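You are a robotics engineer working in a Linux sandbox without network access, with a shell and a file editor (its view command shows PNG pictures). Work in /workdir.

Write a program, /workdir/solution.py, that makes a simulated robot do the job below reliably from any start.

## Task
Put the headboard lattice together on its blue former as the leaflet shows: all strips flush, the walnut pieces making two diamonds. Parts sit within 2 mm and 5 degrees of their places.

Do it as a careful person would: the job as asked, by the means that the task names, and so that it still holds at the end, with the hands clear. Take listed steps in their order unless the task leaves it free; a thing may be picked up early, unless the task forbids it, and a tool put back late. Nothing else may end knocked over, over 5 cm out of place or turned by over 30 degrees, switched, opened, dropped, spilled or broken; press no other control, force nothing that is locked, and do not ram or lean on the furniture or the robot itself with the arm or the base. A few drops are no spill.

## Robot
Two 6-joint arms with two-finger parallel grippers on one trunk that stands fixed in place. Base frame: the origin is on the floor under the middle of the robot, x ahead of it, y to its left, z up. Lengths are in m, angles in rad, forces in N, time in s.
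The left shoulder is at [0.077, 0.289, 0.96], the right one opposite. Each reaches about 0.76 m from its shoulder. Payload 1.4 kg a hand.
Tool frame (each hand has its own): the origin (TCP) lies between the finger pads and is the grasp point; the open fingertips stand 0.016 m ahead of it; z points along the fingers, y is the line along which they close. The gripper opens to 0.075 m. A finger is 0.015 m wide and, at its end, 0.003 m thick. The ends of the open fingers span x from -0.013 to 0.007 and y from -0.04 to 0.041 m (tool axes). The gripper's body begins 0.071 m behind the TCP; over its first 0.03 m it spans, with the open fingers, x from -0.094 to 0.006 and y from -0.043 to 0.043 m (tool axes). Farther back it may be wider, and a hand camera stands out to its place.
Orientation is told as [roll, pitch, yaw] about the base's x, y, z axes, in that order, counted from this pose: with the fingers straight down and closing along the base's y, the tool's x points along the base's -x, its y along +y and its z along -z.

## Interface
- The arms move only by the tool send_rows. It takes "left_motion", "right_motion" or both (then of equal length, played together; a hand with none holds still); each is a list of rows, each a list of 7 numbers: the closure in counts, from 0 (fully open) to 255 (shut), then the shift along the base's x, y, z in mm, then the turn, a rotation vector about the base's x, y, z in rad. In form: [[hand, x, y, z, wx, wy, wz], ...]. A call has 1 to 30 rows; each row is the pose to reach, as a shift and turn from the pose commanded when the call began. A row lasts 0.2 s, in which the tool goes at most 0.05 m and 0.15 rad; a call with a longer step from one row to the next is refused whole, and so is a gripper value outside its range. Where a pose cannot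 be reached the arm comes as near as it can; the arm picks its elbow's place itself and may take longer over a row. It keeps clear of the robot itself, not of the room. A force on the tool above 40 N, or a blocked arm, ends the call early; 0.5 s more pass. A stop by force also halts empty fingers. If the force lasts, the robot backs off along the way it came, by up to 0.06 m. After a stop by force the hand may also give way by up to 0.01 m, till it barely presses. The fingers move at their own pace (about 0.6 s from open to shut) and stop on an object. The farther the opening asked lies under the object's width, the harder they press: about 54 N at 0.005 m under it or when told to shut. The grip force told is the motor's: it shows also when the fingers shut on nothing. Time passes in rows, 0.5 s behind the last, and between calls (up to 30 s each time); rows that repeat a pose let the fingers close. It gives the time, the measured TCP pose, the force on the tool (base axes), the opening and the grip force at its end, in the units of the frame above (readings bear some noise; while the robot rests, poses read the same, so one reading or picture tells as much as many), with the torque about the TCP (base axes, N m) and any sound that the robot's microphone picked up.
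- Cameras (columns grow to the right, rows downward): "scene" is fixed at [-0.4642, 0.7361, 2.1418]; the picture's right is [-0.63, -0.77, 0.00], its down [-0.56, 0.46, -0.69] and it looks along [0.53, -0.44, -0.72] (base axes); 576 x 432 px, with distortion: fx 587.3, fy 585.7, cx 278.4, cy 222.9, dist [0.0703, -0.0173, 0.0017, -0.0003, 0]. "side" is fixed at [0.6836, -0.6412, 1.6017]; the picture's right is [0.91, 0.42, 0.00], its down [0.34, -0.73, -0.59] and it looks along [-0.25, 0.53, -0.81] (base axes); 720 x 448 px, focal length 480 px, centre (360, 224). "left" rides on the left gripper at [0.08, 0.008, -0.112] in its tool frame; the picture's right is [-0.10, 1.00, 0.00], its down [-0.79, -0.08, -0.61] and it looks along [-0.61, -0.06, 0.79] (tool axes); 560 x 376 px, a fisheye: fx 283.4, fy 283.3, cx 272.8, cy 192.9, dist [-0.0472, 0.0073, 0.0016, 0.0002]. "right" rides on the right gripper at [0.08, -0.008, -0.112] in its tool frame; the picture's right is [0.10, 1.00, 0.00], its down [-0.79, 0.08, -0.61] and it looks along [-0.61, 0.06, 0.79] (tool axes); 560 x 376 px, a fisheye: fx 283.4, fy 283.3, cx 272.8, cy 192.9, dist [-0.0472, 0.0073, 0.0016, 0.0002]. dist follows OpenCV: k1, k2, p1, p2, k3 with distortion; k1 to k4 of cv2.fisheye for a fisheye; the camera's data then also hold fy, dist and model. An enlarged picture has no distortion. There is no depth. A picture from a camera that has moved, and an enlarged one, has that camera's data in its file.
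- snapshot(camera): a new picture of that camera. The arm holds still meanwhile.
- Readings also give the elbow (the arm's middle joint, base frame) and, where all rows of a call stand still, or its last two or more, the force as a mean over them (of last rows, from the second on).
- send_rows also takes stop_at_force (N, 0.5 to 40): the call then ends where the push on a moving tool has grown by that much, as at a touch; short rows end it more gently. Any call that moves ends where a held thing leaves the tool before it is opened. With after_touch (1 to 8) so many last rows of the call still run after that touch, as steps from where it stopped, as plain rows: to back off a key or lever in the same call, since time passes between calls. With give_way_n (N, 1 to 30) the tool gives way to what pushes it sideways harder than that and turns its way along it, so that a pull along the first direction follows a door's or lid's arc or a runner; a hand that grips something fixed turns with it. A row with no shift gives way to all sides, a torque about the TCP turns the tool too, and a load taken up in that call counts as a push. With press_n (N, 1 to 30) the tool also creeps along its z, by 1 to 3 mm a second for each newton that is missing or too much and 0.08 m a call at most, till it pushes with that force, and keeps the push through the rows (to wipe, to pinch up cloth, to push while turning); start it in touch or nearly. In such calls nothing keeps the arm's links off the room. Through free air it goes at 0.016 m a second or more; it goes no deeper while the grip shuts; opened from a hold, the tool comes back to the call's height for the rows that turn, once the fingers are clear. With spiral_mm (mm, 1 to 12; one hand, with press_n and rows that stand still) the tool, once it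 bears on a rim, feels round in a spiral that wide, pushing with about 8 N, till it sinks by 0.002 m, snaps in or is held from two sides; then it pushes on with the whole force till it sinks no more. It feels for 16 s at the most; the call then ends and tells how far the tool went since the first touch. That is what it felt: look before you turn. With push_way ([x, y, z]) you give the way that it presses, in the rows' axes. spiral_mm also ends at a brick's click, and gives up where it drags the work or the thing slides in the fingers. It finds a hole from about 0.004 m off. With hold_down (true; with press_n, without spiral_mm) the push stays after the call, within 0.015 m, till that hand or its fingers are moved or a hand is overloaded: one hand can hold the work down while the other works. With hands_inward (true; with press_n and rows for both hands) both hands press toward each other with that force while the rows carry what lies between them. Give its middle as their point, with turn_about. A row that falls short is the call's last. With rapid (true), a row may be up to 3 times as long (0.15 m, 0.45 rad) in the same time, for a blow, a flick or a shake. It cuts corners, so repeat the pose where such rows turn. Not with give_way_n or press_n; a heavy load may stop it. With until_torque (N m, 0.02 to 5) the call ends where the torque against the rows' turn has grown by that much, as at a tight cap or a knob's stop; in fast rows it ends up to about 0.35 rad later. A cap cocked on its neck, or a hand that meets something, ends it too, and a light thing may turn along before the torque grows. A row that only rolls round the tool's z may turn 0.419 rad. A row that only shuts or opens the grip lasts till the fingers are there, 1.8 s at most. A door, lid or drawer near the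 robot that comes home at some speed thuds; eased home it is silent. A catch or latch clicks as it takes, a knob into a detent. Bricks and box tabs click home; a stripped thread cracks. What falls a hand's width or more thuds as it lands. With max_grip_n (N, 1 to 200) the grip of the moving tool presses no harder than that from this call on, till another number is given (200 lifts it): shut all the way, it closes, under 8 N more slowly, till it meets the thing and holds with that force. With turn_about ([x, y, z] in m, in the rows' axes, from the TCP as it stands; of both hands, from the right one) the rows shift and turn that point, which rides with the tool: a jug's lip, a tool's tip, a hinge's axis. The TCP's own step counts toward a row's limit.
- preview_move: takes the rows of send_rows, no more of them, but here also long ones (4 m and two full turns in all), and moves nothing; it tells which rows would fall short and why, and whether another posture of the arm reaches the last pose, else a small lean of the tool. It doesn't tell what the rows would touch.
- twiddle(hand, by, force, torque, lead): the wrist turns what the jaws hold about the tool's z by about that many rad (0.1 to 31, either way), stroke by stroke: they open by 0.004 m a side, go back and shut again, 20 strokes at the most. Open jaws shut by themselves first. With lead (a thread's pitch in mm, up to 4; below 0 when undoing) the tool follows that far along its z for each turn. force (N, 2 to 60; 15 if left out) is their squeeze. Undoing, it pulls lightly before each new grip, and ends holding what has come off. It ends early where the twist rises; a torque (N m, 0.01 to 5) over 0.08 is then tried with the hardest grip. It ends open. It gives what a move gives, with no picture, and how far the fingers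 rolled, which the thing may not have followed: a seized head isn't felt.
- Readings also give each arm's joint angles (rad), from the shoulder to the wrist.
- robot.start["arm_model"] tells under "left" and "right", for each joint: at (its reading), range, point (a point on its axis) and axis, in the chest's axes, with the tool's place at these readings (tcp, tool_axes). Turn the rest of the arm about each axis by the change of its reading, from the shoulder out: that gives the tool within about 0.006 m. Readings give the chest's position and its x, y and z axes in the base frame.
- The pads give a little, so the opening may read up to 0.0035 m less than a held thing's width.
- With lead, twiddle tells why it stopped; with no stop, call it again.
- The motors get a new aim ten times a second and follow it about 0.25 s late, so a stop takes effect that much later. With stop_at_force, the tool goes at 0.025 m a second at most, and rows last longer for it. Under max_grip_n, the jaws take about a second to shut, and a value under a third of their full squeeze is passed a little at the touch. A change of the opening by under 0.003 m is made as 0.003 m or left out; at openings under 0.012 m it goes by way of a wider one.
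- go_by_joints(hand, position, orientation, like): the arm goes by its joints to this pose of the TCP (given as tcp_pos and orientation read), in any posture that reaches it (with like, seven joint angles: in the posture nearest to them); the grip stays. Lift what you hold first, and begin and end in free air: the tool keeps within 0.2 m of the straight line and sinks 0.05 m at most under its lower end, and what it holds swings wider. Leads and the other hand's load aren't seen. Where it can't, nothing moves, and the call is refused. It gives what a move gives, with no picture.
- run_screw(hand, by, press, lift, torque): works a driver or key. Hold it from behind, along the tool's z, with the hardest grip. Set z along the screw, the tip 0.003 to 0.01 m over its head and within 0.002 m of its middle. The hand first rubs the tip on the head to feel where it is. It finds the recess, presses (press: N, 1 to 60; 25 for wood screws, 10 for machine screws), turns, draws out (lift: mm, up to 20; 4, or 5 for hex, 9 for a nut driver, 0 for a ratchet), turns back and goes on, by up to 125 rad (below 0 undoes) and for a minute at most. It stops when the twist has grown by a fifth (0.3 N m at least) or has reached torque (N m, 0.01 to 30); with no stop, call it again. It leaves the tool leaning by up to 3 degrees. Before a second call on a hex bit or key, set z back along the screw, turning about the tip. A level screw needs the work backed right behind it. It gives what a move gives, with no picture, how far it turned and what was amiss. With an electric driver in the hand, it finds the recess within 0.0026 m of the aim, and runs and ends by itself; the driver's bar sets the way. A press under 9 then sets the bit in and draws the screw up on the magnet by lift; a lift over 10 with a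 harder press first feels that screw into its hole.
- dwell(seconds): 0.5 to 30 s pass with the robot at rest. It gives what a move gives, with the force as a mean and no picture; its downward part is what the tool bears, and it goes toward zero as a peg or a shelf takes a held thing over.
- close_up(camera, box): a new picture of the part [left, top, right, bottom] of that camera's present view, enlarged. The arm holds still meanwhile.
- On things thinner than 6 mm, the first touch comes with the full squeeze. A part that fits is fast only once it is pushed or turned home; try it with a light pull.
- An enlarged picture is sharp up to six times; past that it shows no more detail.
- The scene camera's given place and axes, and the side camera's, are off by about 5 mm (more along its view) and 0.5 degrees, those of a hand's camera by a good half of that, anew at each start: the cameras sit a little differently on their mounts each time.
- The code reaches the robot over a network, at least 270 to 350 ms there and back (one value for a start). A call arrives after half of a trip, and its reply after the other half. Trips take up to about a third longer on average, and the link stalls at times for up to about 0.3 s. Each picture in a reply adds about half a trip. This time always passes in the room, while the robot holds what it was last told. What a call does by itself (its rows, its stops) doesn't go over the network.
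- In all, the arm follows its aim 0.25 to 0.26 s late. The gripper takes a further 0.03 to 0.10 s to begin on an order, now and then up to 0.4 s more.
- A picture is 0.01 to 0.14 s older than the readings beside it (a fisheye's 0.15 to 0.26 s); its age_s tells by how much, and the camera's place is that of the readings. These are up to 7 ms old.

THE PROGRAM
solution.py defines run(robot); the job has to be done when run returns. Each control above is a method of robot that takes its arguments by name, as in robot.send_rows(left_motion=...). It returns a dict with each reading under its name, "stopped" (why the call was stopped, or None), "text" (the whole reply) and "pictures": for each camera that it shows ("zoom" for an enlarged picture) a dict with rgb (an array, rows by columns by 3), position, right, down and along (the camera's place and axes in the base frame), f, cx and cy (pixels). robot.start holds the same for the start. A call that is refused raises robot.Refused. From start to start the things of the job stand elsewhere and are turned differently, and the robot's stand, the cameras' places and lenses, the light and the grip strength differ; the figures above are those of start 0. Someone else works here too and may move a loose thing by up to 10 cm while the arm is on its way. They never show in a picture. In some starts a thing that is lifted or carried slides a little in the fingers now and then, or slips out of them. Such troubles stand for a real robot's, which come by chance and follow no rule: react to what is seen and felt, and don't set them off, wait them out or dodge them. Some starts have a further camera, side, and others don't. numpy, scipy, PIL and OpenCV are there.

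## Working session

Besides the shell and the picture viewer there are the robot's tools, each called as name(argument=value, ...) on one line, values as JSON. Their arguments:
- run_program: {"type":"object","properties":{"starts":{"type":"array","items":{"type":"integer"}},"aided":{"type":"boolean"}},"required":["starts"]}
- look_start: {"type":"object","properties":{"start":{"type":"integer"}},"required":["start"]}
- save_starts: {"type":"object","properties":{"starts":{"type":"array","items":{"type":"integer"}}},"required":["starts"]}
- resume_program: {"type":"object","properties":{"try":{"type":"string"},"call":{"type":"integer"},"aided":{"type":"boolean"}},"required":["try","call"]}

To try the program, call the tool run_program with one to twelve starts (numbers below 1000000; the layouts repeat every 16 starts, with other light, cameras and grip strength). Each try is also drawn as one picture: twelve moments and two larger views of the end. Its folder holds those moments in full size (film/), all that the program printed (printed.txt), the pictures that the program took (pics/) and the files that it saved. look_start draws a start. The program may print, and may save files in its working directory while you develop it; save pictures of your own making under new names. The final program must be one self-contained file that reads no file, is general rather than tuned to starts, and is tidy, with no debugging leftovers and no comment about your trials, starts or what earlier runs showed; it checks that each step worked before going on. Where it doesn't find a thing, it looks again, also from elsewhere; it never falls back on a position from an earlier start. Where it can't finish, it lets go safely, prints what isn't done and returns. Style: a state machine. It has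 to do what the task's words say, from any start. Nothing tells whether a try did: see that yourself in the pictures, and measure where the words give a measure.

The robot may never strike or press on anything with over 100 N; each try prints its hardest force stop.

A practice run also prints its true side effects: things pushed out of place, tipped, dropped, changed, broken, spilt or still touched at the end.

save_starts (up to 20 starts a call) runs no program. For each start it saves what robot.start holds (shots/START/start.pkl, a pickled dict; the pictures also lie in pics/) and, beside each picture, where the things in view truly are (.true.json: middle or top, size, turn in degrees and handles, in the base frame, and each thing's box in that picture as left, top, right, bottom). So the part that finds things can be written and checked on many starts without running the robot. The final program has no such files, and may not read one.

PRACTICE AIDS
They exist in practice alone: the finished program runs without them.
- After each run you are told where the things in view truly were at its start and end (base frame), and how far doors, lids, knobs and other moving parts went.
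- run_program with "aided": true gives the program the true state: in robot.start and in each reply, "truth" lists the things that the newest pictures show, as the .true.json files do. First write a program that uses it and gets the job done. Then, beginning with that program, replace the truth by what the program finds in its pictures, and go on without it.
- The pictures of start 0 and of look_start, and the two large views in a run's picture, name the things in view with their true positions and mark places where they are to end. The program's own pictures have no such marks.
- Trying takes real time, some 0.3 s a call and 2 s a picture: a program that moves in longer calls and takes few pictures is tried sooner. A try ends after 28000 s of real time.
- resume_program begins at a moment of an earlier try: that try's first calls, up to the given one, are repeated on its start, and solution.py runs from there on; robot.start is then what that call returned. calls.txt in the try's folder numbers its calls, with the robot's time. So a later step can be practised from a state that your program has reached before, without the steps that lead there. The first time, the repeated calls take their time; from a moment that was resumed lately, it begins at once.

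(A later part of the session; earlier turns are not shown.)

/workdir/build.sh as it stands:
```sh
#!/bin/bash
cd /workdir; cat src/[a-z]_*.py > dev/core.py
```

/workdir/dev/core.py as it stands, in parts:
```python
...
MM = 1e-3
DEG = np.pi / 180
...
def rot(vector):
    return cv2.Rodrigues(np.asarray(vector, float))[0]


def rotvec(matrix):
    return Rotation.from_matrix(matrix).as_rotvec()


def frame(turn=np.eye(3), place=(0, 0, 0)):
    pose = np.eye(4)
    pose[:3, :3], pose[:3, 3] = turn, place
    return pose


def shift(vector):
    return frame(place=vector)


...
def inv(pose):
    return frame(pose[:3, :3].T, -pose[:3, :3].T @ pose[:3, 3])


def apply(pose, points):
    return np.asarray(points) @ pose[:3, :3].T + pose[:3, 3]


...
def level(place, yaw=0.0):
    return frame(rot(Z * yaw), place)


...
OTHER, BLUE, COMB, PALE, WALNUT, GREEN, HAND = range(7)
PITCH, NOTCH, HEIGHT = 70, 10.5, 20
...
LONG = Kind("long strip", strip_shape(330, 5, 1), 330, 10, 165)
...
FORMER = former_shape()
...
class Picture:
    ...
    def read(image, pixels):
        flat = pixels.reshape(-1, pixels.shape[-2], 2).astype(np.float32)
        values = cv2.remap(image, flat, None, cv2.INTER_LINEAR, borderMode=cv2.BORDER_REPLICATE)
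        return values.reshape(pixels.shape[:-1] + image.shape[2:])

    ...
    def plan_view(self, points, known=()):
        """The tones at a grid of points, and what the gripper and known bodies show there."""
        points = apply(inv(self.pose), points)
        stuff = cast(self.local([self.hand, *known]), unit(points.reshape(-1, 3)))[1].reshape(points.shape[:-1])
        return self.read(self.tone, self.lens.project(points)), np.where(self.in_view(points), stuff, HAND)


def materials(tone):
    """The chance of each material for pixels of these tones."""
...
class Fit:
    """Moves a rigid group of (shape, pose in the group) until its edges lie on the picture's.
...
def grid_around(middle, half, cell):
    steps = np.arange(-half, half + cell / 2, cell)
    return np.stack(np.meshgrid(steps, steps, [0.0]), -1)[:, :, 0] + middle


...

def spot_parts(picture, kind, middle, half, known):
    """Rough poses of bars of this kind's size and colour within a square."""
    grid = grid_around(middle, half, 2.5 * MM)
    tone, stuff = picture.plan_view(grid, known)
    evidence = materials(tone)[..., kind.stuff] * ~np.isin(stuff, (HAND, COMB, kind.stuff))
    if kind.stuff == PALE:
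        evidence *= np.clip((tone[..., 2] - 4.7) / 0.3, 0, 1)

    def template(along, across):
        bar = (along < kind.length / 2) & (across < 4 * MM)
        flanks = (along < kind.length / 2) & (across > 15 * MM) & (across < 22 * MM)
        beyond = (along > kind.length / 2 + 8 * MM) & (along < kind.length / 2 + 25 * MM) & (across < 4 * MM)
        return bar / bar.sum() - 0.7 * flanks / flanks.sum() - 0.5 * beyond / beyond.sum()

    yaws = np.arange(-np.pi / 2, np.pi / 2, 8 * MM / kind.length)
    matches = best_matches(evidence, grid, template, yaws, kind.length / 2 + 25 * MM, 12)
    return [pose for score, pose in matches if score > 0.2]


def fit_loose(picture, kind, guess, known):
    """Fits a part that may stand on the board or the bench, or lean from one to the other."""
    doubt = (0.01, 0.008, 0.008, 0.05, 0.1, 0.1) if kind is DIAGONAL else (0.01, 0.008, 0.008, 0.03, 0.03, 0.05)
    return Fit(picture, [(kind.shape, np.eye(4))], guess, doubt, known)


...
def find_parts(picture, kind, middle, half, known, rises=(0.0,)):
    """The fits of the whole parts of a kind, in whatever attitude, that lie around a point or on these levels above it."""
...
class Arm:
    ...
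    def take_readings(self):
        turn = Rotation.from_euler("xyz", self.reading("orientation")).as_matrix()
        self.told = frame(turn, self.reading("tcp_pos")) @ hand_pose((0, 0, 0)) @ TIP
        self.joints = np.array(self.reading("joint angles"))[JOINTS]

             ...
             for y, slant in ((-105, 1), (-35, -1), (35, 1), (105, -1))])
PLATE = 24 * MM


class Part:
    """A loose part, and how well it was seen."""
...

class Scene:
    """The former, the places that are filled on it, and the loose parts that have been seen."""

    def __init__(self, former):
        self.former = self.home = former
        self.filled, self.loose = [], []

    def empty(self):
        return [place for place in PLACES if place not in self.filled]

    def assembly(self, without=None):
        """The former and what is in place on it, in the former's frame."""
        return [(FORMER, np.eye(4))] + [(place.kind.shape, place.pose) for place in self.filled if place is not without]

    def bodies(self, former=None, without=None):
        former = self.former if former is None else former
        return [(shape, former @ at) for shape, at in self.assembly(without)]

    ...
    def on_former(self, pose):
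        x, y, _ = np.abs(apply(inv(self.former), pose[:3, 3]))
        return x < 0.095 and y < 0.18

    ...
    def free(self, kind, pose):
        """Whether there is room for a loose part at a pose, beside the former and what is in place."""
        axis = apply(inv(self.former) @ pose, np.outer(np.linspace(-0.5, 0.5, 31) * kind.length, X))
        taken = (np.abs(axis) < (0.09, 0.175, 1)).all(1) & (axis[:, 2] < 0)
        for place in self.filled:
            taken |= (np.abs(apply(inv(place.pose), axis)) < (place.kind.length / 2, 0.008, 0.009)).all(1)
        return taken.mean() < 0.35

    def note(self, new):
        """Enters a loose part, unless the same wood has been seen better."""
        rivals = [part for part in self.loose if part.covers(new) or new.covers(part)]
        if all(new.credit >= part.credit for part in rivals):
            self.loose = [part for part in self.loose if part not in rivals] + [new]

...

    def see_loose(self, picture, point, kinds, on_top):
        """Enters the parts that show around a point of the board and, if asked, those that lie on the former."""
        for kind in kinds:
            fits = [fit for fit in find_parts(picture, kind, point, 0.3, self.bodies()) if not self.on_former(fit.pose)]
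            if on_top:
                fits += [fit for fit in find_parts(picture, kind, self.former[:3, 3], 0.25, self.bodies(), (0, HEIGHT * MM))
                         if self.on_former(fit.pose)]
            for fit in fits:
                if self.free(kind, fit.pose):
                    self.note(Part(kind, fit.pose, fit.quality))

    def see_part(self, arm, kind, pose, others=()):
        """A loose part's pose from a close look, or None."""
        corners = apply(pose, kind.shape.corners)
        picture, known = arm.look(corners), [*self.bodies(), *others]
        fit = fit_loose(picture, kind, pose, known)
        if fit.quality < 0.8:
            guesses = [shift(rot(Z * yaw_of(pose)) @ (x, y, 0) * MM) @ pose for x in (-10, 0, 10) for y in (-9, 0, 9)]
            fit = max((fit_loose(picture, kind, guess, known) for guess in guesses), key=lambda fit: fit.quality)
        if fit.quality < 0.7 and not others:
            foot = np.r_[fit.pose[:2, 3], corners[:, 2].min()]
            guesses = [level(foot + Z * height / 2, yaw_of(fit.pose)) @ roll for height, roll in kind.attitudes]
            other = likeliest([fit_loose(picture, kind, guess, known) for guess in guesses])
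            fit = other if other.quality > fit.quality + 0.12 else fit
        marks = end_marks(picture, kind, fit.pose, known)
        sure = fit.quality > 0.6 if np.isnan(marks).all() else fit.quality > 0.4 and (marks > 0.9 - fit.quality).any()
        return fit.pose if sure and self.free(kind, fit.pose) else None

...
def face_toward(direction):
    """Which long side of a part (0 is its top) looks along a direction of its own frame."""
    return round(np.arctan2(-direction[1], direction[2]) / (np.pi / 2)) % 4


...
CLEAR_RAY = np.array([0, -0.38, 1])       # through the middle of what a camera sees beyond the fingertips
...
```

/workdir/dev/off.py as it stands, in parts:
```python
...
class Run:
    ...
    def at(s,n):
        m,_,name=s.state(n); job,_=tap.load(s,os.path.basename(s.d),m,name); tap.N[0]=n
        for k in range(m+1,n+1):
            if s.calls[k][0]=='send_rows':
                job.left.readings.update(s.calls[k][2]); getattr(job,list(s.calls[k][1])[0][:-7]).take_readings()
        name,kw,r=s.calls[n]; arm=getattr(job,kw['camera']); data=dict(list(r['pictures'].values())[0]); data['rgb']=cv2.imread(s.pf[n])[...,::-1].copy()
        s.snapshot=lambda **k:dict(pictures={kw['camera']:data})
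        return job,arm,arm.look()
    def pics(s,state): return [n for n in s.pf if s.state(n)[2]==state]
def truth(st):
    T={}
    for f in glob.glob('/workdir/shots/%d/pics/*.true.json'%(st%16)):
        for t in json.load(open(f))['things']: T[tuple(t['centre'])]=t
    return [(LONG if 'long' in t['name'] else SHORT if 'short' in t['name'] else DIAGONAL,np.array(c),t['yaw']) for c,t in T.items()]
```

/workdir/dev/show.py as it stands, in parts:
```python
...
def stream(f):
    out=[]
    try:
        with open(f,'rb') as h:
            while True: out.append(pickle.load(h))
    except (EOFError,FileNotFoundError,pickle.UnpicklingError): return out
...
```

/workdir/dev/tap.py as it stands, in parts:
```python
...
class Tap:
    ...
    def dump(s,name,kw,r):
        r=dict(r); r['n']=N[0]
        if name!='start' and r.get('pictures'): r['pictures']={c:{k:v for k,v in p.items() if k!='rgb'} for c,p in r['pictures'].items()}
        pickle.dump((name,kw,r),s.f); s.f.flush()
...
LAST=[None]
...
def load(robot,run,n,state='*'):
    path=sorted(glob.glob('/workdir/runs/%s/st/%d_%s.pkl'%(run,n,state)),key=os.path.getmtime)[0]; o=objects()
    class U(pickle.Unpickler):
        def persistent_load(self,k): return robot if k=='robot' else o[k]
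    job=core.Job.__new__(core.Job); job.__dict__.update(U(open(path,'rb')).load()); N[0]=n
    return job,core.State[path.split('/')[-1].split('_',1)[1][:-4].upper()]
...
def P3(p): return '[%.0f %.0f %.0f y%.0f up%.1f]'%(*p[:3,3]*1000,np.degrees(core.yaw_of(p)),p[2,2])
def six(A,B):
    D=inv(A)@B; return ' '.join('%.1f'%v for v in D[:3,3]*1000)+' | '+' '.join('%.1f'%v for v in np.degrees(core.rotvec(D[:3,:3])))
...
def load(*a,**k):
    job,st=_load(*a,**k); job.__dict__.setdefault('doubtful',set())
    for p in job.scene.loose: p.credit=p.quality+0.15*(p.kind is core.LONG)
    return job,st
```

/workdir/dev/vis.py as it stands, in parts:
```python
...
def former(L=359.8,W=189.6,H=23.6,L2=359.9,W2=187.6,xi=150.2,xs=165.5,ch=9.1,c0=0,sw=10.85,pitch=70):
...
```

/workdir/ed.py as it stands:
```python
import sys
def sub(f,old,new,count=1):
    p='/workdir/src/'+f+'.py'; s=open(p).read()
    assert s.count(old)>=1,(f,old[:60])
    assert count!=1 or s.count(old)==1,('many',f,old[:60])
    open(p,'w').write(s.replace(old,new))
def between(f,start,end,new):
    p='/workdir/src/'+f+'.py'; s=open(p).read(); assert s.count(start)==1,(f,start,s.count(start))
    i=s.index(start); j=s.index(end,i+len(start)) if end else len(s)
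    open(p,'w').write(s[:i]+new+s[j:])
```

View /workdir/v/a.png

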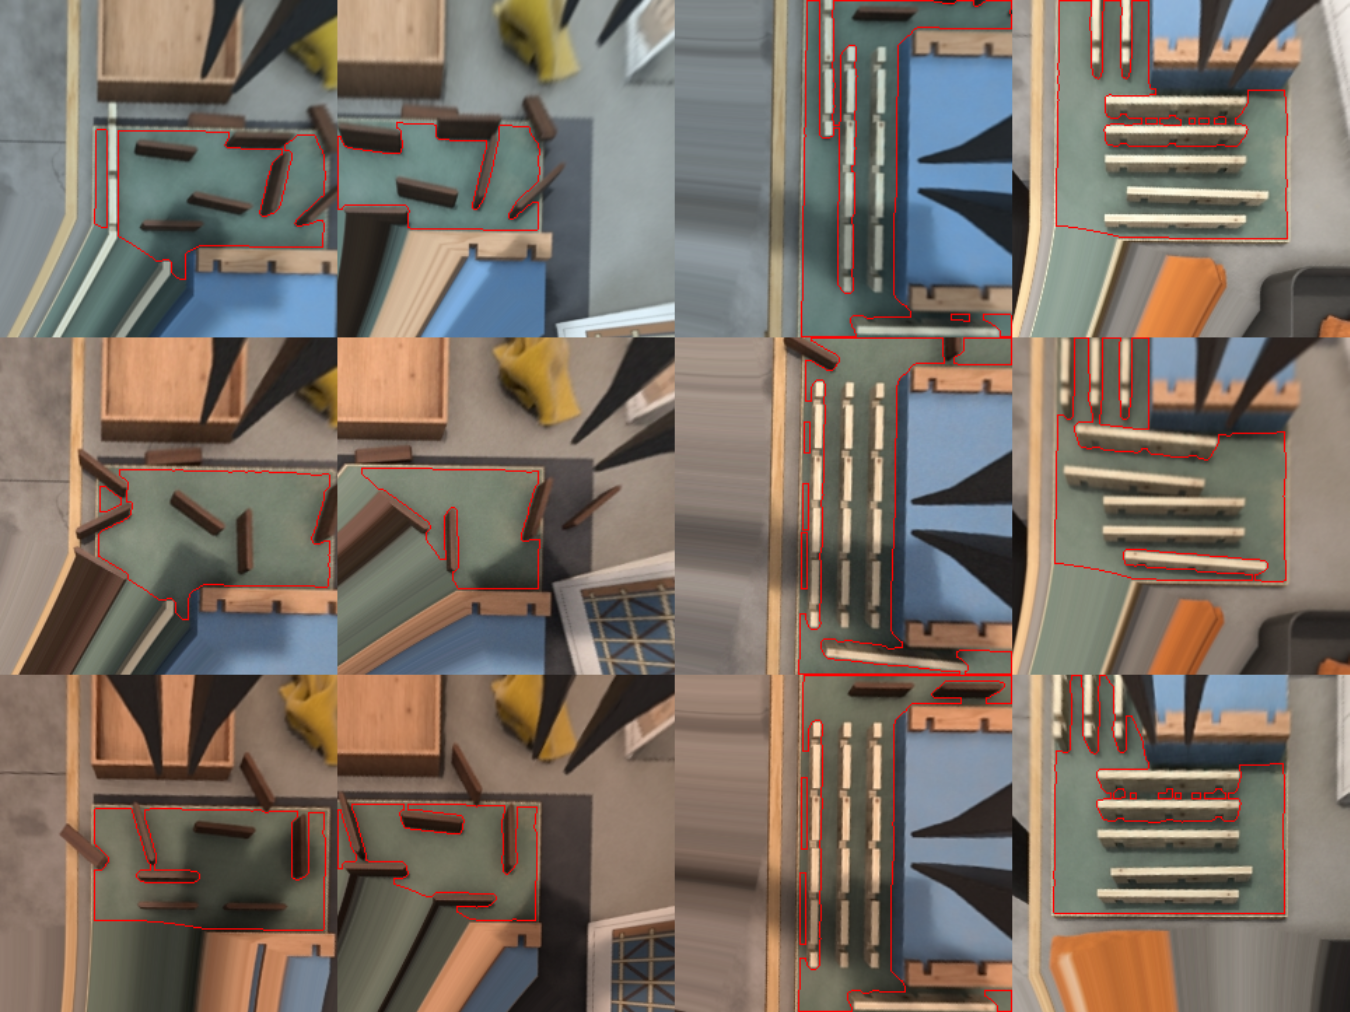

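```bash
cd /workdir; cat > /tmp/e1.py <<'EOF'
import sys; sys.path.insert(0,'/workdir')
from ed import *
sub('c_vision','''def spot_parts(picture''','''def spot_board(picture, point):
    """Points of the green board that show around a point at its height."""
    grid = grid_around(point, 0.24, 2 * MM)
    tone, stuff = picture.plan_view(grid)
    green = ((materials(tone)[..., GREEN] > 0.5) & (stuff != HAND)).astype(np.uint8)
    _, labels, stats, _ = cv2.connectedComponentsWithStats(cv2.morphologyEx(green, cv2.MORPH_OPEN, np.ones((5, 5))))
    return grid[(labels > 0) & (stats[labels, cv2.CC_STAT_AREA] > 400), :2]


def spot_parts(picture''')
sub('f_scene','PLATE = 24 * MM\n','PLATE, BOARD = 24 * MM, 9 * MM            # thicknesses\n')
sub('f_scene','''class Scene:
    """The former, the places that are filled on it, and the loose parts that have been seen."""

    def __init__(self, former):
        self.former = self.home = former
''','''class Board:
    """The rectangle of the green board, as far as it has been seen."""

    def __init__(self, former):
        self.pose, self.half = shift(-Z * PLATE) @ former, np.array([0.095, 0.18])
        self.outline = apply(former, FORMER.corners)[:, :2].astype(np.float32)

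    def see(self, picture, point):
        self.outline = cv2.convexHull(np.vstack([self.outline, spot_board(picture, point)], dtype=np.float32))[:, 0]
        middle, size, yaw = cv2.minAreaRect(self.outline)
        self.pose, self.half = level((*middle, self.pose[2, 3]), yaw * DEG), np.array(size) / 2 + 2 * MM

    def beyond(self, points):
        """How far points lie outside of the edge."""
        return (np.abs(apply(inv(self.pose), points)[..., :2]) - self.half).max(-1)

    def outward(self, point):
        """The direction out over the edge nearest to a point."""
        local = apply(inv(self.pose), point)[:2]
        axis = (np.abs(local) - self.half).argmax()
        return self.pose[:3, axis] * np.sign(local[axis])


class Scene:
    """The former, the places that are filled on it, and the loose parts that have been seen."""

    def __init__(self, former):
        self.former = self.home = former
        self.board = Board(former)
''')
between('f_scene','    def see_loose(self','    def see_part(self','''    def footing(self, kind, pose, height):
        """Where the underside of a loose part this high must be, and whether it lies level; None if that is unsure."""
        if self.on_former(pose):
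            floors = self.former[2, 3] + np.array([0, 9 if kind is LONG else HEIGHT]) * MM
            return min(floors, key=lambda floor: abs(pose[2, 3] - height / 2 - floor)), True
        middle, *ends = self.board.beyond(apply(pose, np.outer((0, 0.5, -0.5), X * kind.length)))
        if middle < -6 * MM:
            return self.board.pose[2, 3], True
        if min(ends) > 3 * MM:
            return self.board.pose[2, 3] - BOARD, True
        return (self.board.pose[2, 3] - BOARD / 4, False) if min(ends) < -6 * MM else None

    def grounded(self, picture, kind, fit, known):
        """Fits a part anew at the height of what it rests on, for one picture tells its distance only roughly."""
        face, eye, place = face_toward(fit.pose[2]), picture.pose[:3, 3], fit.pose[:3, 3]
        height, up = kind.attitudes[face % 2][0], rot(X * face * np.pi / 2)[:, 2]
        footing = self.footing(kind, fit.pose, height)
        if footing is None:
            return fit
        floor, flat = footing
        guess = frame(rot(np.cross(fit.pose[:3, :3] @ up, Z) * flat) @ fit.pose[:3, :3],
                      eye + (place - eye) * (floor + height / 2 - eye[2]) / (place[2] - eye[2]))
        doubt = np.where(np.abs(np.r_[up, up]) > 0.5, np.repeat((TZ if flat else 2*TZ, 0.05), 3),
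                         np.repeat((4 * MM, TT if flat else 0.1), 3))
        other = Fit(picture, [(kind.shape, np.eye(4))], guess, doubt, known, 6)
        return other if other.quality > fit.quality - 0.12 else fit

    def see_loose(self, picture, point, kinds, on_top):
        """Enters the parts that show around a point of the board and, if asked, those that lie on the former."""
        known = self.bodies()
        self.board.see(picture, point)
        for kind in kinds:
            fits = [fit for fit in find_parts(picture, kind, point, 0.3, known) if not self.on_former(fit.pose)]
            if on_top:
                fits += [fit for fit in find_parts(picture, kind, self.former[:3, 3], 0.25, known, (0, HEIGHT * MM))
                         if self.on_former(fit.pose)]
            for fit in fits:
                pose = self.grounded(picture, kind, fit, known).pose
                if self.free(kind, pose):
                    self.note(Part(kind, pose, fit.quality))

''')
sub('f_scene','''        return fit.pose if sure and self.free(kind, fit.pose) else None''','''        pose = fit.pose if others or not sure else self.grounded(picture, kind, fit, known).pose
        return pose if sure and self.free(kind, pose) else None''')
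sub('f_scene','class Board:','TZ,TT=0.2*MM,0.005\nclass Board:')
EOF
python /tmp/e1.py; ./build.sh
cat > t39.py <<'EOF'
# grounded fits vs truth for the last pick look
import sys,re; sys.path.insert(0,'/workdir/dev')
from off import *
from multiprocessing import Pool
def board(R):
    b=None
    for n in sorted(R.pics('survey'))[:4]:
        job,arm,pic=R.at(n); F=job.scene.home; b=b or Board(F)
        c=pic.pose[:3,3]; z=F[2,3]-PLATE; ray=pic.pose[:3,:3]@CLEAR_RAY; b.see(pic,c+ray*(z-c[2])/ray[2])
    return b
def one(d):
    R=Run(d); b=board(R); rows=[]
    print(d[-7:],P3(b.pose),b.half*1000,flush=True)
    for i,(n,_,name) in enumerate(R.states):
        if name=='route' and R.states[i-1][2]=='pick':
            m=max(k for k in R.pics('pick') if k<n)
            job,arm,pic=R.at(m); j2,_=tap.load(R,os.path.basename(d),n,'route'); p=j2.part.pose; k=j2.part.kind; sc=job.scene; sc.board=b; F=sc.former
            known=sc.bodies(); fit=fit_loose(pic,k,p,known); out=[]
            h=k.attitudes[face_toward(p[2])%2][0]; ft=sc.footing(k,fit.pose,h)
            if sc.on_former(p): tz=794 if k is not LONG else 783
            else:
                t=min((t for t in truth(R.start) if t[0] is k),key=lambda t:np.linalg.norm(t[1][:2]-p[:2,3])); tz=t[1][2]*1000
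            def res(f): return [(f.pose[2,3]-F[2,3])*1000+764-tz,np.degrees(np.arcsin(f.pose[2,0])),f.quality]
            out=res(fit)
            for core.TZ,core.TT in ((0.2*MM,0.005),(0.1*MM,0.003)):
                del tap.LAST[:]; sc.grounded(pic,k,fit,known); out+=res(tap.LAST[-1] if tap.LAST else fit)
            rows.append((k.name[:5],R.start,m,round(tz),None if ft is None else (round((ft[0]-F[2,3])*1000+764),ft[1]),out))
    return rows
if __name__=='__main__':
    rows=sum(Pool(2).map(one,sorted(glob.glob('/workdir/runs/%s_*'%sys.argv[1]))),[]); np.set_printoptions(precision=2)
    for k in ('long ','short','walnu'):
        A=np.array([r[5] for r in rows if r[0]==k]); print(k,len(A),'\n mean',A.mean(0),'\n sd',A.std(0))
    for r in rows:
        o=r[5]
        if r[4] is None or not r[4][1] or abs(o[3])>2.5 or o[5]<o[2]-0.08: print(*r[:5],np.array(o))
EOF
time python t39.py 039
```

```text
start32 [492 24 739 y0 up1.0] [168.  380.1]
start37 [449 -127 739 y1 up1.0] [169.  380.4]
start38 [505 68 738 y90 up1.0] [380.  167.1]
start36 [558 -74 738 y0 up1.0] [170.1 382.8]
start39 [437 12 740 y90 up1.0] [381.4 167.7]
start41 [503 -72 738 y1 up1.0] [168.5 380.8]
start40 [495 17 739 y90 up1.0] [379.2 168.4]
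start43 [532 -36 738 y90 up1.0] [378.3 170. ]
start44 [539 80 738 y1 up1.0] [167.  378.4]
start46 [500 -84 738 y90 up1.0] [380.1 168. ]
start45 [504 -80 738 y1 up1.0] [170.7 382.5]
start47 [446 -69 739 y0 up1.0] [174.1 393. ]
long  38 
 mean [ 0.98 -0.06  0.84  0.91 -0.06  0.74  0.94 -0.03  0.72] 
 sd [0.73 0.21 0.07 0.26 0.12 0.07 0.23 0.07 0.07]
short 72 
 mean [0.86 0.03 0.83 0.82 0.02 0.79 0.83 0.01 0.79] 
 sd [2.73 0.76 0.1  0.36 0.06 0.13 0.37 0.03 0.13]
walnu 98 
 mean [-1.42  0.43  0.74  0.7  -0.13  0.69  0.7  -0.13  0.69] 
 sd [3.03 1.91 0.09 1.76 1.48 0.12 1.76 1.49 0.12]
long  32 48 749 (740, True) [1.5  0.1  0.88 1.19 0.11 0.72 1.07 0.09 0.71]
long  32 68 749 (740, True) [1.18 0.22 0.89 1.05 0.15 0.75 1.03 0.09 0.73]
long  32 113 749 (740, True) [ 2.77  0.38  0.85  0.9  -0.09  0.65  0.97 -0.05  0.64]
short 32 177 749 (740, True) [-1.22  0.25  0.8   0.99 -0.04  0.69  1.   -0.02  0.69]
walnu 32 288 749 (740, True) [-4.29  0.87  0.71  0.99  0.02  0.59  1.    0.01  0.57]
walnu 32 328 749 (740, True) [-3.01  0.72  0.69  1.    0.01  0.53  1.    0.    0.54]
walnu 32 388 749 (740, True) [-2.06  0.02  0.71  1.    0.    0.57  1.    0.    0.57]
walnu 32 408 749 (740, True) [-3.25  0.74  0.7   1.    0.02  0.55  1.    0.01  0.55]
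walnu 32 432 749 (740, True) [-4.6   2.18  0.86  1.   -0.01  0.63  1.   -0.    0.63]
walnu 32 454 749 (738, False) [-2.4   0.66  0.67 -1.21  0.14  0.62 -1.24  0.15  0.62]
long  36 78 749 (740, True) [ 0.71 -0.16  0.88  0.88 -0.15  0.78  0.96 -0.1   0.76]
long  36 127 749 (740, True) [ 1.45 -0.15  0.82  1.22 -0.13  0.66  1.07 -0.08  0.67]
short 36 244 749 (740, True) [-2.77  0.18  0.92  0.95 -0.03  0.83  0.99 -0.01  0.83]
short 36 284 749 (740, True) [-2.48 -0.    0.93  1.   -0.07  0.81  1.   -0.03  0.8 ]
walnu 36 322 749 (738, False) [-0.7  -0.52  0.58 -1.21 -0.19  0.59 -1.24 -0.17  0.59]
walnu 36 343 749 None [-2.4  -0.14  0.8  -2.4  -0.14  0.8  -2.4  -0.14  0.8 ]
walnu 36 387 749 (740, True) [-2.39 -0.11  0.76  1.01  0.01  0.6   1.    0.    0.58]
walnu 36 407 749 (740, True) [-1.74 -0.16  0.68  1.    0.02  0.56  1.    0.01  0.57]
walnu 36 429 749 (740, True) [-1.58  0.32  0.66  1.    0.02  0.54  1.    0.01  0.54]
walnu 36 452 749 (740, True) [-2.    0.78  0.93  0.98  0.12  0.69  1.    0.06  0.7 ]
walnu 36 476 749 (738, False) [-2.69  1.34  0.79 -1.48  0.75  0.76 -1.32  0.65  0.74]
walnu 36 494 794 (784, True) [-0.67  0.34  0.91 -0.01  0.02  0.73 -0.    0.01  0.73]
long  37 67 749 (740, True) [ 0.1  -0.18  0.92  0.78  0.03  0.78  0.95  0.08  0.75]
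long  37 90 749 (740, True) [ 0.57 -0.36  0.9   0.81 -0.21  0.76  0.96 -0.09  0.73]
short 37 112 749 (740, True) [4.99 0.56 0.63 1.03 0.05 0.53 1.01 0.02 0.54]
short 37 182 749 (740, True) [5.72 0.21 0.64 1.   0.   0.37 1.   0.   0.38]
long  38 77 749 (740, True) [ 0.96 -0.07  0.88  0.96 -0.02  0.75  0.99 -0.01  0.74]
long  38 127 749 (740, True) [ 2.15 -0.19  0.85  1.02  0.17  0.64  1.01  0.13  0.62]
walnu 38 264 749 (740, True) [-4.64  1.43  0.72  1.    0.01  0.57  1.    0.    0.58]
walnu 38 286 749 (740, True) [-2.6   0.45  0.72  0.99  0.05  0.58  1.    0.01  0.57]
walnu 38 309 749 (740, True) [-1.89  0.56  0.73  0.99  0.01  0.54  1.    0.01  0.55]
walnu 38 336 749 (740, True) [6.22 0.15 0.5  0.99 0.01 0.38 1.   0.   0.39]
walnu 38 359 749 (740, True) [-1.18  0.04  0.72  1.    0.03  0.64  1.    0.01  0.64]
walnu 38 380 740 (731, True) [-0.7   0.35  0.63  0.96 -0.13  0.51  0.99 -0.02  0.51]
walnu 38 407 749 (740, True) [ 4.65  0.35  0.63  0.98 -0.01  0.49  0.99 -0.    0.49]
walnu 38 431 749 (740, True) [-4.3  -0.51  0.71  0.99 -0.04  0.49  1.   -0.01  0.49]
long  39 71 749 (740, True) [1.28 0.16 0.92 1.08 0.12 0.84 1.02 0.07 0.84]
long  39 93 749 (740, True) [1.72 0.32 0.94 1.1  0.17 0.83 1.02 0.09 0.81]
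short 39 114 749 (740, True) [-1.66  0.15  0.91  0.97 -0.05  0.81  0.99 -0.02  0.82]
walnu 39 249 749 (740, True) [-9.49  4.02  0.68  1.    0.    0.47  1.    0.    0.48]
walnu 39 274 740 None [7.2  1.14 0.66 7.2  1.14 0.66 7.2  1.14 0.66]
walnu 39 336 740 (731, True) [-2.29 -0.61  0.63  1.    0.01  0.51  1.    0.    0.51]
walnu 39 394 749 (740, True) [-3.53 -0.38  0.69  1.    0.    0.54  1.    0.    0.54]
walnu 39 437 748 (738, False) [ -4.2   -9.77   0.67  -0.44 -11.66   0.64  -0.39 -11.78   0.64]
long  40 77 749 (740, True) [ 1.06 -0.15  0.89  1.04 -0.13  0.78  1.02 -0.09  0.77]
walnu 40 322 749 (740, True) [-6.1   4.12  0.86  0.99 -0.02  0.61  1.   -0.    0.61]
walnu 40 373 749 (740, True) [-0.17 -0.45  0.75  0.96  0.05  0.61  0.99  0.01  0.6 ]
walnu 40 399 749 (740, True) [ 0.36 -1.16  0.9   1.   -0.06  0.82  1.   -0.02  0.83]
walnu 40 420 749 (740, True) [-0.65 -0.04  0.71  0.99 -0.01  0.61  1.   -0.    0.61]
short 41 236 749 (740, True) [ 5.82 -2.85  0.66  0.98  0.    0.57  1.   -0.    0.57]
walnu 41 419 734 (731, True) [ 3.66 -0.75  0.68  1.06  0.2   0.53  1.01  0.05  0.53]
long  43 47 749 (740, True) [ 0.89 -0.06  0.88  0.93 -0.04  0.77  0.97 -0.04  0.76]
long  43 70 749 (740, True) [ 0.94 -0.1   0.88  0.92 -0.09  0.79  0.96 -0.06  0.78]
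long  43 118 749 (740, True) [ 1.21 -0.35  0.87  1.02 -0.3   0.74  1.   -0.22  0.7 ]
long  43 135 783 (773, True) [ 0.79  0.01  0.8   0.14 -0.05  0.7   0.02 -0.06  0.72]
walnu 43 393 749 (740, True) [-1.82  0.68  0.78  1.    0.    0.62  1.    0.    0.63]
walnu 43 477 739 None [4.14 4.84 0.57 4.14 4.84 0.57 4.14 4.84 0.57]
long  44 70 749 (740, True) [ 0.9   0.01  0.88  0.92 -0.01  0.7   0.97 -0.    0.7 ]
long  44 92 749 (740, True) [ 1.85  0.05  0.82  1.17  0.02  0.67  1.02 -0.03  0.68]
short 44 132 749 (740, True) [-1.32  0.78  0.81  0.97 -0.01  0.7   1.   -0.01  0.72]
short 44 253 749 (740, True) [-0.53 -0.33  0.8   0.98 -0.05  0.69  1.   -0.02  0.69]
walnu 44 295 749 (740, True) [-0.71  0.06  0.69  0.99 -0.    0.6   1.    0.    0.6 ]
walnu 44 407 749 (740, True) [-4.6  -2.1   0.81  0.99 -0.03  0.66  1.   -0.01  0.64]
walnu 44 427 749 (740, True) [-1.79  0.89  0.67  0.97 -0.04  0.53  1.   -0.01  0.54]
walnu 44 454 749 (740, True) [-7.37 -3.26  0.79  0.99 -0.02  0.63  1.   -0.01  0.63]
walnu 44 542 749 (740, True) [-2.28  0.95  0.72  0.96 -0.09  0.63  0.99 -0.04  0.62]
long  45 65 749 (740, True) [ 0.57 -0.04  0.86  0.77 -0.04  0.77  0.93 -0.03  0.75]
long  45 132 749 (740, True) [-1.23  0.45  0.84  0.95 -0.13  0.51  0.99  0.02  0.49]
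short 45 176 749 (740, True) [-1.15  0.49  0.95  1.   -0.11  0.77  1.   -0.07  0.78]
short 45 226 749 (740, True) [ 4.07 -1.63  0.88  1.01 -0.02  0.52  1.   -0.01  0.52]
short 45 248 749 (740, True) [ 3.13 -1.95  0.82  0.99 -0.03  0.74  1.   -0.01  0.74]
walnu 45 544 749 (731, True) [-12.57  -0.09   0.78 -13.95   0.04   0.79 -13.99   0.01   0.75]
long  46 47 749 (740, True) [ 0.54 -0.08  0.9   0.78 -0.05  0.75  0.94 -0.04  0.73]
long  46 68 749 (740, True) [ 0.34 -0.27  0.94  0.77 -0.11  0.84  0.95 -0.02  0.8 ]
long  46 116 749 (740, True) [ 0.62 -0.22  0.84  0.83 -0.05  0.68  0.96 -0.01  0.64]
short 46 164 749 (740, True) [-1.6   0.6   0.93  0.97 -0.04  0.81  0.99 -0.02  0.81]
walnu 46 295 749 (740, True) [-2.1   0.69  0.69  1.   -0.01  0.6   1.   -0.    0.6 ]
walnu 46 317 749 (740, True) [-2.29  0.75  0.77  0.99 -0.04  0.65  1.   -0.01  0.64]
walnu 46 426 745 None [ 1.12 -7.39  0.91  1.12 -7.39  0.91  1.12 -7.39  0.91]
long  47 69 749 (740, True) [-0.01 -0.3   0.94  0.83 -0.    0.77  0.96  0.02  0.76]
long  47 90 749 (740, True) [ 0.93 -0.55  0.92  0.96 -0.4   0.79  0.98 -0.21  0.77]
short 47 112 749 (740, True) [9.14 0.06 0.78 1.01 0.01 0.4  1.   0.   0.41]
short 47 240 794 (784, True) [ 6.19  0.85  0.6   0.02 -0.02  0.48  0.   -0.01  0.48]
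walnu 47 415 749 (740, True) [ 2.05  1.05  0.94  1.02 -0.03  0.71  1.   -0.01  0.69]
walnu 47 433 794 (784, True) [-1.44 -0.64  0.64 -0.   -0.04  0.55 -0.   -0.01  0.55]
real	0m22.423s
user	0m38.906s
sys	0m1.251s
```

```bash
cd /workdir; sed -i 's/PLATE, BOARD = 24 \* MM, 9 \* MM /PLATE, BOARD = 25 * MM, 9 * MM /' src/f_scene.py; ./build.sh; sed -i 's/for core.TZ,core.TT in .*/for core.TZ,core.TT in ((8*MM,0.1),(0.2*MM,0.1),(8*MM,0.005),(0.2*MM,0.005)):/; s/^        if r\[4\] is None or.*/        pass/' t39.py; python t39.py 039 | grep -v ^start
```

```text
long  38 
 mean [ 0.98 -0.06  0.84  0.93 -0.05  0.85  0.06  0.09  0.79  0.8  -0.05  0.76  0.07 -0.02  0.73] 
 sd [0.73 0.21 0.07 0.66 0.25 0.07 0.09 0.45 0.1  0.71 0.15 0.07 0.1  0.18 0.09]
short 72 
 mean [ 0.86  0.03  0.83  0.25  0.22  0.82 -0.01  0.17  0.8   0.29  0.01  0.82 -0.01  0.02  0.79] 
 sd [2.73 0.76 0.1  2.07 0.53 0.12 0.04 0.99 0.14 2.05 0.08 0.12 0.03 0.07 0.14]
walnu 98 
 mean [-1.42  0.43  0.74 -0.68  0.06  0.74 -0.13 -0.03  0.71 -0.54 -0.13  0.73 -0.12 -0.12  0.7 ] 
 sd [3.03 1.91 0.09 1.97 1.61 0.1  1.8  1.73 0.1  1.98 1.39 0.1  1.8  1.48 0.11]
```

```bash
cd /workdir; cat > t40.py <<'EOF'
import sys,re; sys.path.insert(0,'/workdir/dev'); sys.path.insert(0,'/workdir')
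from off import *
from t39 import board
ims=[]
for a in sys.argv[1:]:
    r,m=a.rsplit(':',1); m=int(m); R=Run(r); b=board(R)
    job,arm,pic=R.at(m); n=min(s[0] for s in R.states if s[0]>m); j2,_=tap.load(R,os.path.basename(R.d),n,'*'); p=j2.part.pose; k=j2.part.kind; sc=job.scene; sc.board=b
    known=sc.bodies(); fit=fit_loose(pic,k,p,known); sc.grounded(pic,k,fit,known); g=tap.LAST[-1]; row=[]
    for f in (fit,g):
        s=420/pic.rgb.shape[0]; im=cv2.resize(pic.rgb[...,::-1],None,fx=s,fy=s)
        for uv,ok in zip(f.pixels,f.good): cv2.circle(im,tuple(int(v) for v in (uv+.5)*s),1,(0,255,0) if ok>.5 else (0,0,255),-1)
        x0=int(np.clip(f.pixels[:,0].mean()*s-160,0,im.shape[1]-320)) if f is fit else x0
        row.append(im[:,x0:x0+320]); print(a,'q %.2f'%f.quality,P3(f.pose),six(fit.pose,f.pose))
    ims.append(np.vstack(row))
cv2.imwrite('/workdir/v/a.png',np.hstack(ims))
EOF
python t40.py 039:47:112 039:45:226 039:39:249 039:40:322
```

```text
039:47:112 q 0.78 [445 125 757 y0 up1.0] 0.0 0.0 0.0 | 0.0 0.0 0.0
039:47:112 q 0.37 [463 126 748 y0 up1.0] 17.1 1.1 -9.2 | -1.0 0.1 -0.0
039:45:226 q 0.88 [507 122 751 y1 up1.0] 0.0 0.0 0.0 | 0.0 0.0 0.0
039:45:226 q 0.51 [516 123 747 y0 up1.0] 9.9 0.8 -3.8 | -0.3 -1.6 -0.3
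039:39:249 q 0.68 [436 -247 740 y-37 up1.0] 0.0 0.0 0.0 | 0.0 0.0 0.0
039:39:249 q 0.48 [430 -244 749 y-37 up1.0] -5.6 -1.3 9.9 | -1.0 4.0 0.4
039:40:322 q 0.86 [483 -244 742 y-92 up1.0] 0.0 0.0 0.0 | 0.0 0.0 0.0
039:40:322 q 0.66 [483 -240 748 y-92 up1.0] -3.7 -0.6 6.4 | -0.1 4.1 0.1
```

View /workdir/v/a.png

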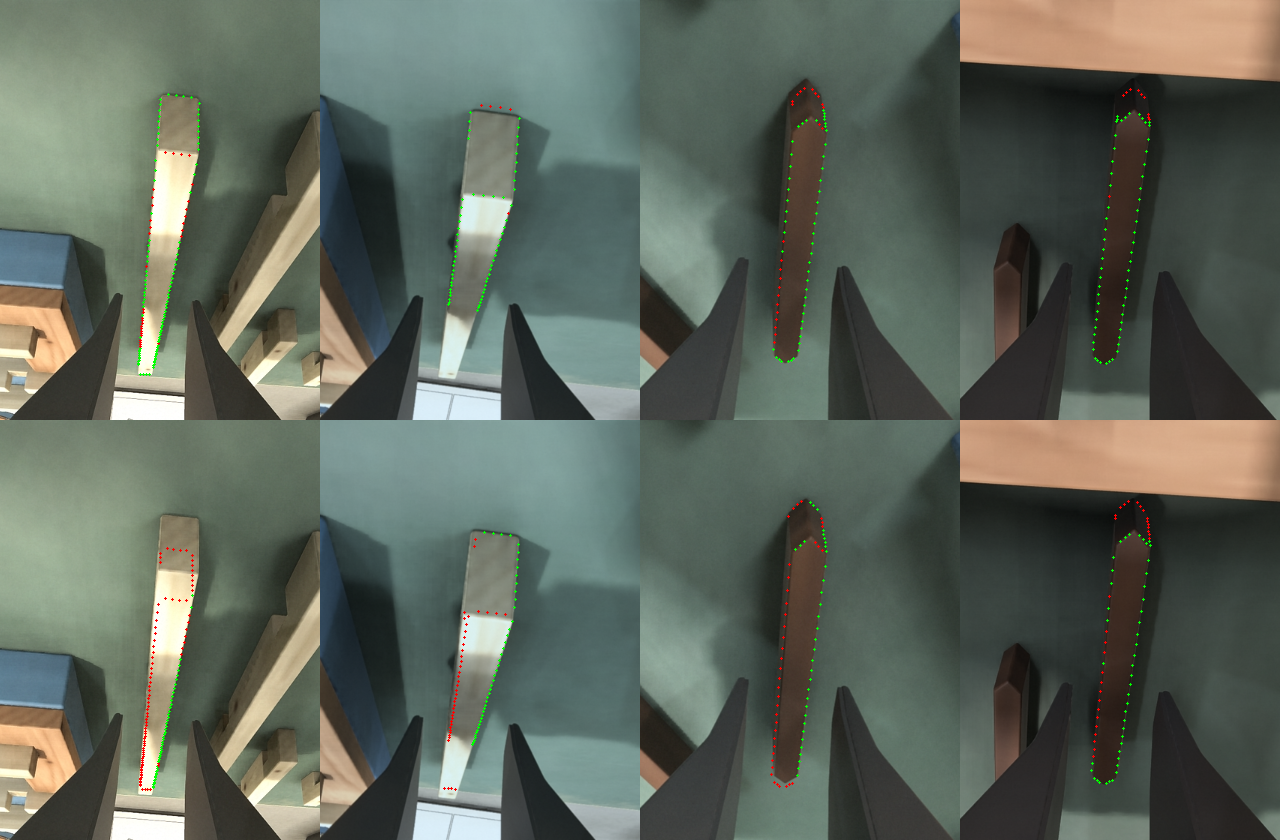

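```bash
cd /workdir; p(){ awk -v a=$2 -v b=$3 '{n=substr($1,2)+0} /^#/ && n>=a && n<=b' runs/039_start$1/out.txt | cut -c1-130; echo; }; p 47 106 130; p 45 222 242; p 37 178 198; p 39 245 266;  p 38 332 352
```

```text
#107  place long strip at x -70, y 0 [0.1 0. ] q 0.90 0.90
#107 CHOOSE 0.3s short strip [443 124 748 y0 up1.0] along -35 dir [ 0.5  0.  -0.9]
#107 PICK right t292
#109  part  q 0.74 3.4 0.7 8.0 | -0.3 -0.3 -0.2 
#112  part  q 0.79 -0.9 0.2 1.1 | -0.1 0.5 0.1 
#114  took  w 8.6 -0.6 0.0 -1.4 | 0.0 -0.1 0.0
#116 SEAT right t307 short strip at x 0, y 0
#118  look  x-11.5 A -8.4  45.2 B -8.8  46.4 r -5.5  q 0.91 0.78 dF [ 0.1 -1.4  2.3] dH 0.2 -0.0 -0.2 | -0.2 0.2 -0.0
#122  play  x-11.5 A -0.2  10.9 B -0.2  10.2 r -0.5  f  1.6  0.8  2.1
#123  play  x -3.6 A -0.1   8.3 B -0.4   9.8 r -0.5  f -0.6 -0.1  4.2
#124  play  x -2.3 A -0.6   7.7 B -1.0  10.2 r -0.6  f -0.1  0.3  4.4
#125  play  x  0.6 A -0.4   0.7 B -0.4   3.6 r -0.3  f  0.4  0.3  1.1
#126  play  x -0.0 A  0.7  -1.2 B  0.6  -1.3 r  0.2  f  2.2  1.2  1.0
#128 CHECK right t349
#130  place short strip at x 0, y 0 [-0.2 -0.5] q 0.93 0.93

#223  part  q 0.83 3.0 3.8 8.4 | 0.7 0.5 0.1 
#226  part  q 0.87 2.2 -0.6 -0.4 | 1.3 0.9 0.0 
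#229  took  w 9.0 -0.9 0.0 -0.1 | 0.0 -0.1 0.0
#231 SEAT right t571 short strip at x 0, y -70
#233  look  x-11.6 A -5.7  47.9 B -5.3  49.3 r -5.5  q 0.89 0.81 dF [ 1.9 -0.1  0.2] dH 0.9 -0.2 -0.9 | -0.1 0.3 0.3
#237  play  x -7.1 A -1.1   8.6 B -2.3   6.2 r -0.2  f  0.9  0.7  1.3
#238  play  x -1.4 A -1.3   4.1 B -2.0   4.8 r  0.1  f -1.3 -0.2  0.5
#239  play  x -1.8 A -1.4   0.5 B -1.9   1.6 r  0.0  f -1.6 -0.4 -0.9
#241 CHECK right t605

#179  part  q 0.64 -0.6 5.0 8.0 | 0.7 -0.0 0.8 
#182  part  q 0.64 1.9 0.2 0.7 | 1.4 -0.7 -0.1 
#186  took  w 9.0 -2.5 0.0 -1.9 | 0.0 -0.1 0.0
#188 SEAT right t477 short strip at x 0, y -70
#190  look  x-14.3 A -8.3  47.2 B -8.7  49.8 r -5.2  q 0.82 0.84 dF [-0.2 -1.8  0.3] dH 0.4 -0.1 -0.6 | -0.1 0.3 0.1
#194  play  x-10.2 A -0.9  11.7 B -1.1   9.7 r -0.6  f  1.3  0.2  1.5
#195  play  x -0.8 A -0.6   3.3 B -0.9   2.2 r  0.0  f -0.2  0.4  0.8
#196  play  x -0.7 A -1.2  -0.9 B -1.3  -1.7 r  0.1  f -0.8 -0.1  0.0

#246  part  q 0.76 7.9 2.6 -6.9 | 0.5 -3.2 -0.4 
#249  part  q 0.69 0.1 0.3 0.7 | -1.0 0.3 0.1 
#252  took  w 7.2 0.7 0.0 0.1 | 0.0 0.4 0.0
#254 SEAT right t652 walnut piece at x -35, y -105
#257  look  x-14.3 A -0.7  45.3 B -1.3  51.7 r -0.3  q 0.19 0.54 dF [-3.   2.6 -0.6] dH 0.1 0.0 -0.3 | -0.4 -0.1 -0.3
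#261  play  x  2.8 A  0.1   3.7 B -0.1   3.9 r -0.1  f  1.1  3.0  0.7
#262  play  x  1.1 A -0.1  -2.0 B -0.1  -1.8 r  0.2  f -0.4 -2.2  1.4
#265 CHECK right t691

#333  part  q 0.52 6.9 -5.6 5.7 | -0.6 -0.7 0.6 
#336  part  q 0.49 -3.4 0.4 3.1 | 0.2 1.4 0.0 
#339  took  w 6.8 -0.7 0.0 0.7 | 0.0 0.1 0.0
#341 SEAT left t846 walnut piece at x -35, y 35
#343  look  x -8.9 A -0.5  46.6 B -1.7  53.5 r -0.4  q 0.23 0.74 dF [ 0.6 -2.3  0.8] dH -0.1 0.0 -0.1 | 0.1 0.1 -0.1
#347  play  x -0.2 A -0.8   5.3 B -1.2   6.4 r -0.6  f  0.7  0.8  0.6
#348  play  x -0.4 A -0.7   0.1 B -1.3   0.6 r -0.2  f -1.0  0.2  0.4
#351 CHECK left t880
```

```bash
cd /workdir; cat > t41.py <<'EOF'
# collect (picture, fitted pose, pose deduced from the seated hold) for picks
import sys,re; sys.path.insert(0,'/workdir/dev'); sys.path.insert(0,'/workdir')
from off import *
from t39 import board
from multiprocessing import Pool
def one(d):
    R=Run(d); b=board(R); rows=[]; T=open(d+'/out.txt').read().split('\n'); FT=list(stream(d+'/fits.pkl')); name0=os.path.basename(d)
    for i,(n,_,name) in enumerate(R.states):
        if name=='route' and R.states[i-1][2]=='pick' and [s[2] for s in R.states[i+1:i+3]]==['seat','check']:
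            m=max(k for k in R.pics('pick') if k<n); a=R.states[i+1][0]; end=R.states[i+2][0]
            j2,_=tap.load(R,name0,n,'route'); k=j2.part.kind
            if k is LONG: continue
            last=max(int(l[1:].split()[0]) for l in T if re.match(r'#\d+\s+play',l) and a<int(l[1:].split()[0])<=end)
            look=max(int(l[1:].split()[0]) for l in T if re.match(r'#\d+\s+look',l) and a<int(l[1:].split()[0])<=end)
            F=[f for f in FT if f['n']==look and f['name']=='former'][-1]['pose']
            j3,_=tap.load(R,name0,a,'seat'); arm=j3.load.arm; arm.readings.update(R.calls[last][2]); arm.take_readings()
            true=inv(F@j3.where)@arm.pose; p=j2.part.pose; hold0=j2.load.hold
            if true[2,2]*hold0[2,2]<0: continue
            job,arm,pic=R.at(m); job.scene.board=b
            h=min(k for k in R.pics('route') if k>n); _,arm2,pic2=R.at(h); _,arm3,pic3=R.at(look)
            rows.append(dict(start=R.start,n=m,kind=k.name,pic=pic,scene=job.scene.bodies(),F=job.scene.former,pose=p,true=p@hold0@inv(true),board=b,on=job.scene.on_former(p),
                 hold0=hold0,hold1=j3.load.hold,holdtrue=true,pic2=pic2,pic3=pic3,F3=F,asm=job.scene.assembly()))
    return rows
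if __name__=='__main__':
    rows=sum(Pool(2).map(one,sorted(glob.glob('/workdir/runs/039_*'))),[]); pickle.dump(rows,open('/tmp/picks.pkl','wb'))
    np.set_printoptions(precision=2)
    for k in ('short strip','walnut piece'):
        def e(a,b): D=inv(a)@b; return np.r_[D[0,3]*1000,D[2,3]*1000,np.degrees(rotvec(D[:3,:3]))[1]]
        def sg(r): s=np.sign(r['hold0'][0,0]); return np.array([s,1,s])
        for lab,f in (('pick',lambda r:e(r['true'],r['pose'])),('after see_hold',lambda r:e(inv(r['holdtrue']),inv(r['hold1'])))):
            A=np.array([f(r)*sg(r) for r in rows if r['kind']==k]); print(k,lab,len(A),A.mean(0),A.std(0),A.min(0),A.max(0))
        Z_=np.array([((r['true'][2,3]-r['F'][2,3])*1000+15,(r['pose'][2,3]-r['F'][2,3])*1000+15,r['start']) for r in rows if r['kind']==k and not r['on'] and r['board'].beyond(r['pose'][:3,3])<-0.006])
        print(' height by touch',Z_[:,0].mean(),Z_[:,0].std(),'by fit',Z_[:,1].mean(),Z_[:,1].std(),np.corrcoef(Z_[:,:2].T)[0,1])
        for s in np.unique(Z_[:,2]): print('  ',s,Z_[Z_[:,2]==s,0].round(0),Z_[Z_[:,2]==s,1].round(0))
EOF
time python t41.py
```

```text
bash:  7798 Killed                     python t41.py

real	0m43.563s
user	0m3.712s
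sys	0m9.042s
```

```bash
cd /workdir; pkill -f t41.py; sed -i 's/job,arm,pic=R.at(m); job.scene.board=b/job=j2/; /h=min(k for k in R.pics/c\            h=min(k for k in R.pics("route") if k>n)' t41.py; sed -i 's/pic=pic,scene=job.scene.bodies(),//; s/pic2=pic2,pic3=pic3,F3=F,asm=job.scene.assembly()/h=h,look=look,F3=F/' t41.py; time python t41.py
```

```text
short strip pick 59 [ 0.09 -0.69 -0.99] [1.37 1.91 0.84] [-5.   -2.97 -4.66] [3.52 8.97 0.37]
short strip after see_hold 59 [-0.45 -0.35 -0.91] [1.26 1.25 0.66] [-4.56 -2.4  -2.58] [4.41 6.76 0.54]
 height by touch 1.0457104025771036 2.491164632172133 by fit 0.37995154176758095 2.5250329633433624 0.6590233026873986
   32.0 [ 1. -0.  0.] [-2. -1. -2.]
   36.0 [ 0. -1. -3.] [-0. -2. -2.]
   37.0 [6. 5. 0. 7.] [ 5.  3. -1.  6.]
   38.0 [ 2.  0. -0.  0.  1.] [-1. -1.  0.  0.  1.]
   39.0 [-0. -1. -2.  0.] [-2. -2. -2. -0.]
   40.0 [ 0.  0. -4. -2.] [-2. -0.  4. -1.]
   41.0 [ 2.  1. -2.  2.] [1. 0. 4. 2.]
   43.0 [2. 1. 3. 1.] [-1.  1.  0.  6.]
   44.0 [1. 0. 0. 0. 1.] [-1. -2. -1. -1. -1.]
   45.0 [ 1.  0. -1.  6.] [-0. -1. -3.  5.]
   46.0 [ 1.  0. -0.  4.] [-0. -2. -1.  3.]
   47.0 [10.  2.  1.] [9. 1. 2.]
walnut piece pick 80 [-1.24 -1.87  0.22] [1.96 1.75 0.82] [-6.54 -6.35 -1.26] [4.74 2.86 2.27]
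walnut piece after see_hold 80 [-1.12 -1.02  0.17] [1.68 1.37 0.56] [-5.95 -4.92 -1.33] [6.17 3.55 2.22]
 height by touch 0.5151114031007626 2.1834947635222868 by fit -1.8340426200885298 2.5312406861831858 0.7834485744134644
   32.0 [-2. -0. -2. -2. -1. -0.] [-4. -1. -2. -2. -3. -5.]
   36.0 [-0. -0.  1.  0.  2.] [-7. -2. -2. -2. -2.]
   37.0 [1. 1.] [ 1. -3.]
   38.0 [-1. -1. -1.  6. -0.  7.] [-4. -3. -2.  6. -1.  5.]
   39.0 [-4.] [-9.]
   40.0 [ 0. -8.  1.  1. -0.  1.] [-3. -6. -0. -2. -1.  1.]
   41.0 [ 0. -0.  1.  1.  3.] [-2. -4. -0.  0. -1.]
   43.0 [2. 1. 1. 0. 2. 1.] [-1. -3. -2. -2. -3. -1.]
   44.0 [ 2.  1.  0. -0.  0.] [-1. -1. -1. -3. -2.]
   45.0 [-1.  2.  0.  1.  5.  4.] [-8.  0. -5.  1.  2.  1.]
   46.0 [-0.  0.  1.  0. -1.] [-3. -2. -2. -1. -1.]
   47.0 [ 1. -1.  4.  1.  0.] [-2. -6.  1. -1. -1.]
real	0m3.874s
user	0m5.782s
sys	0m0.586s
```

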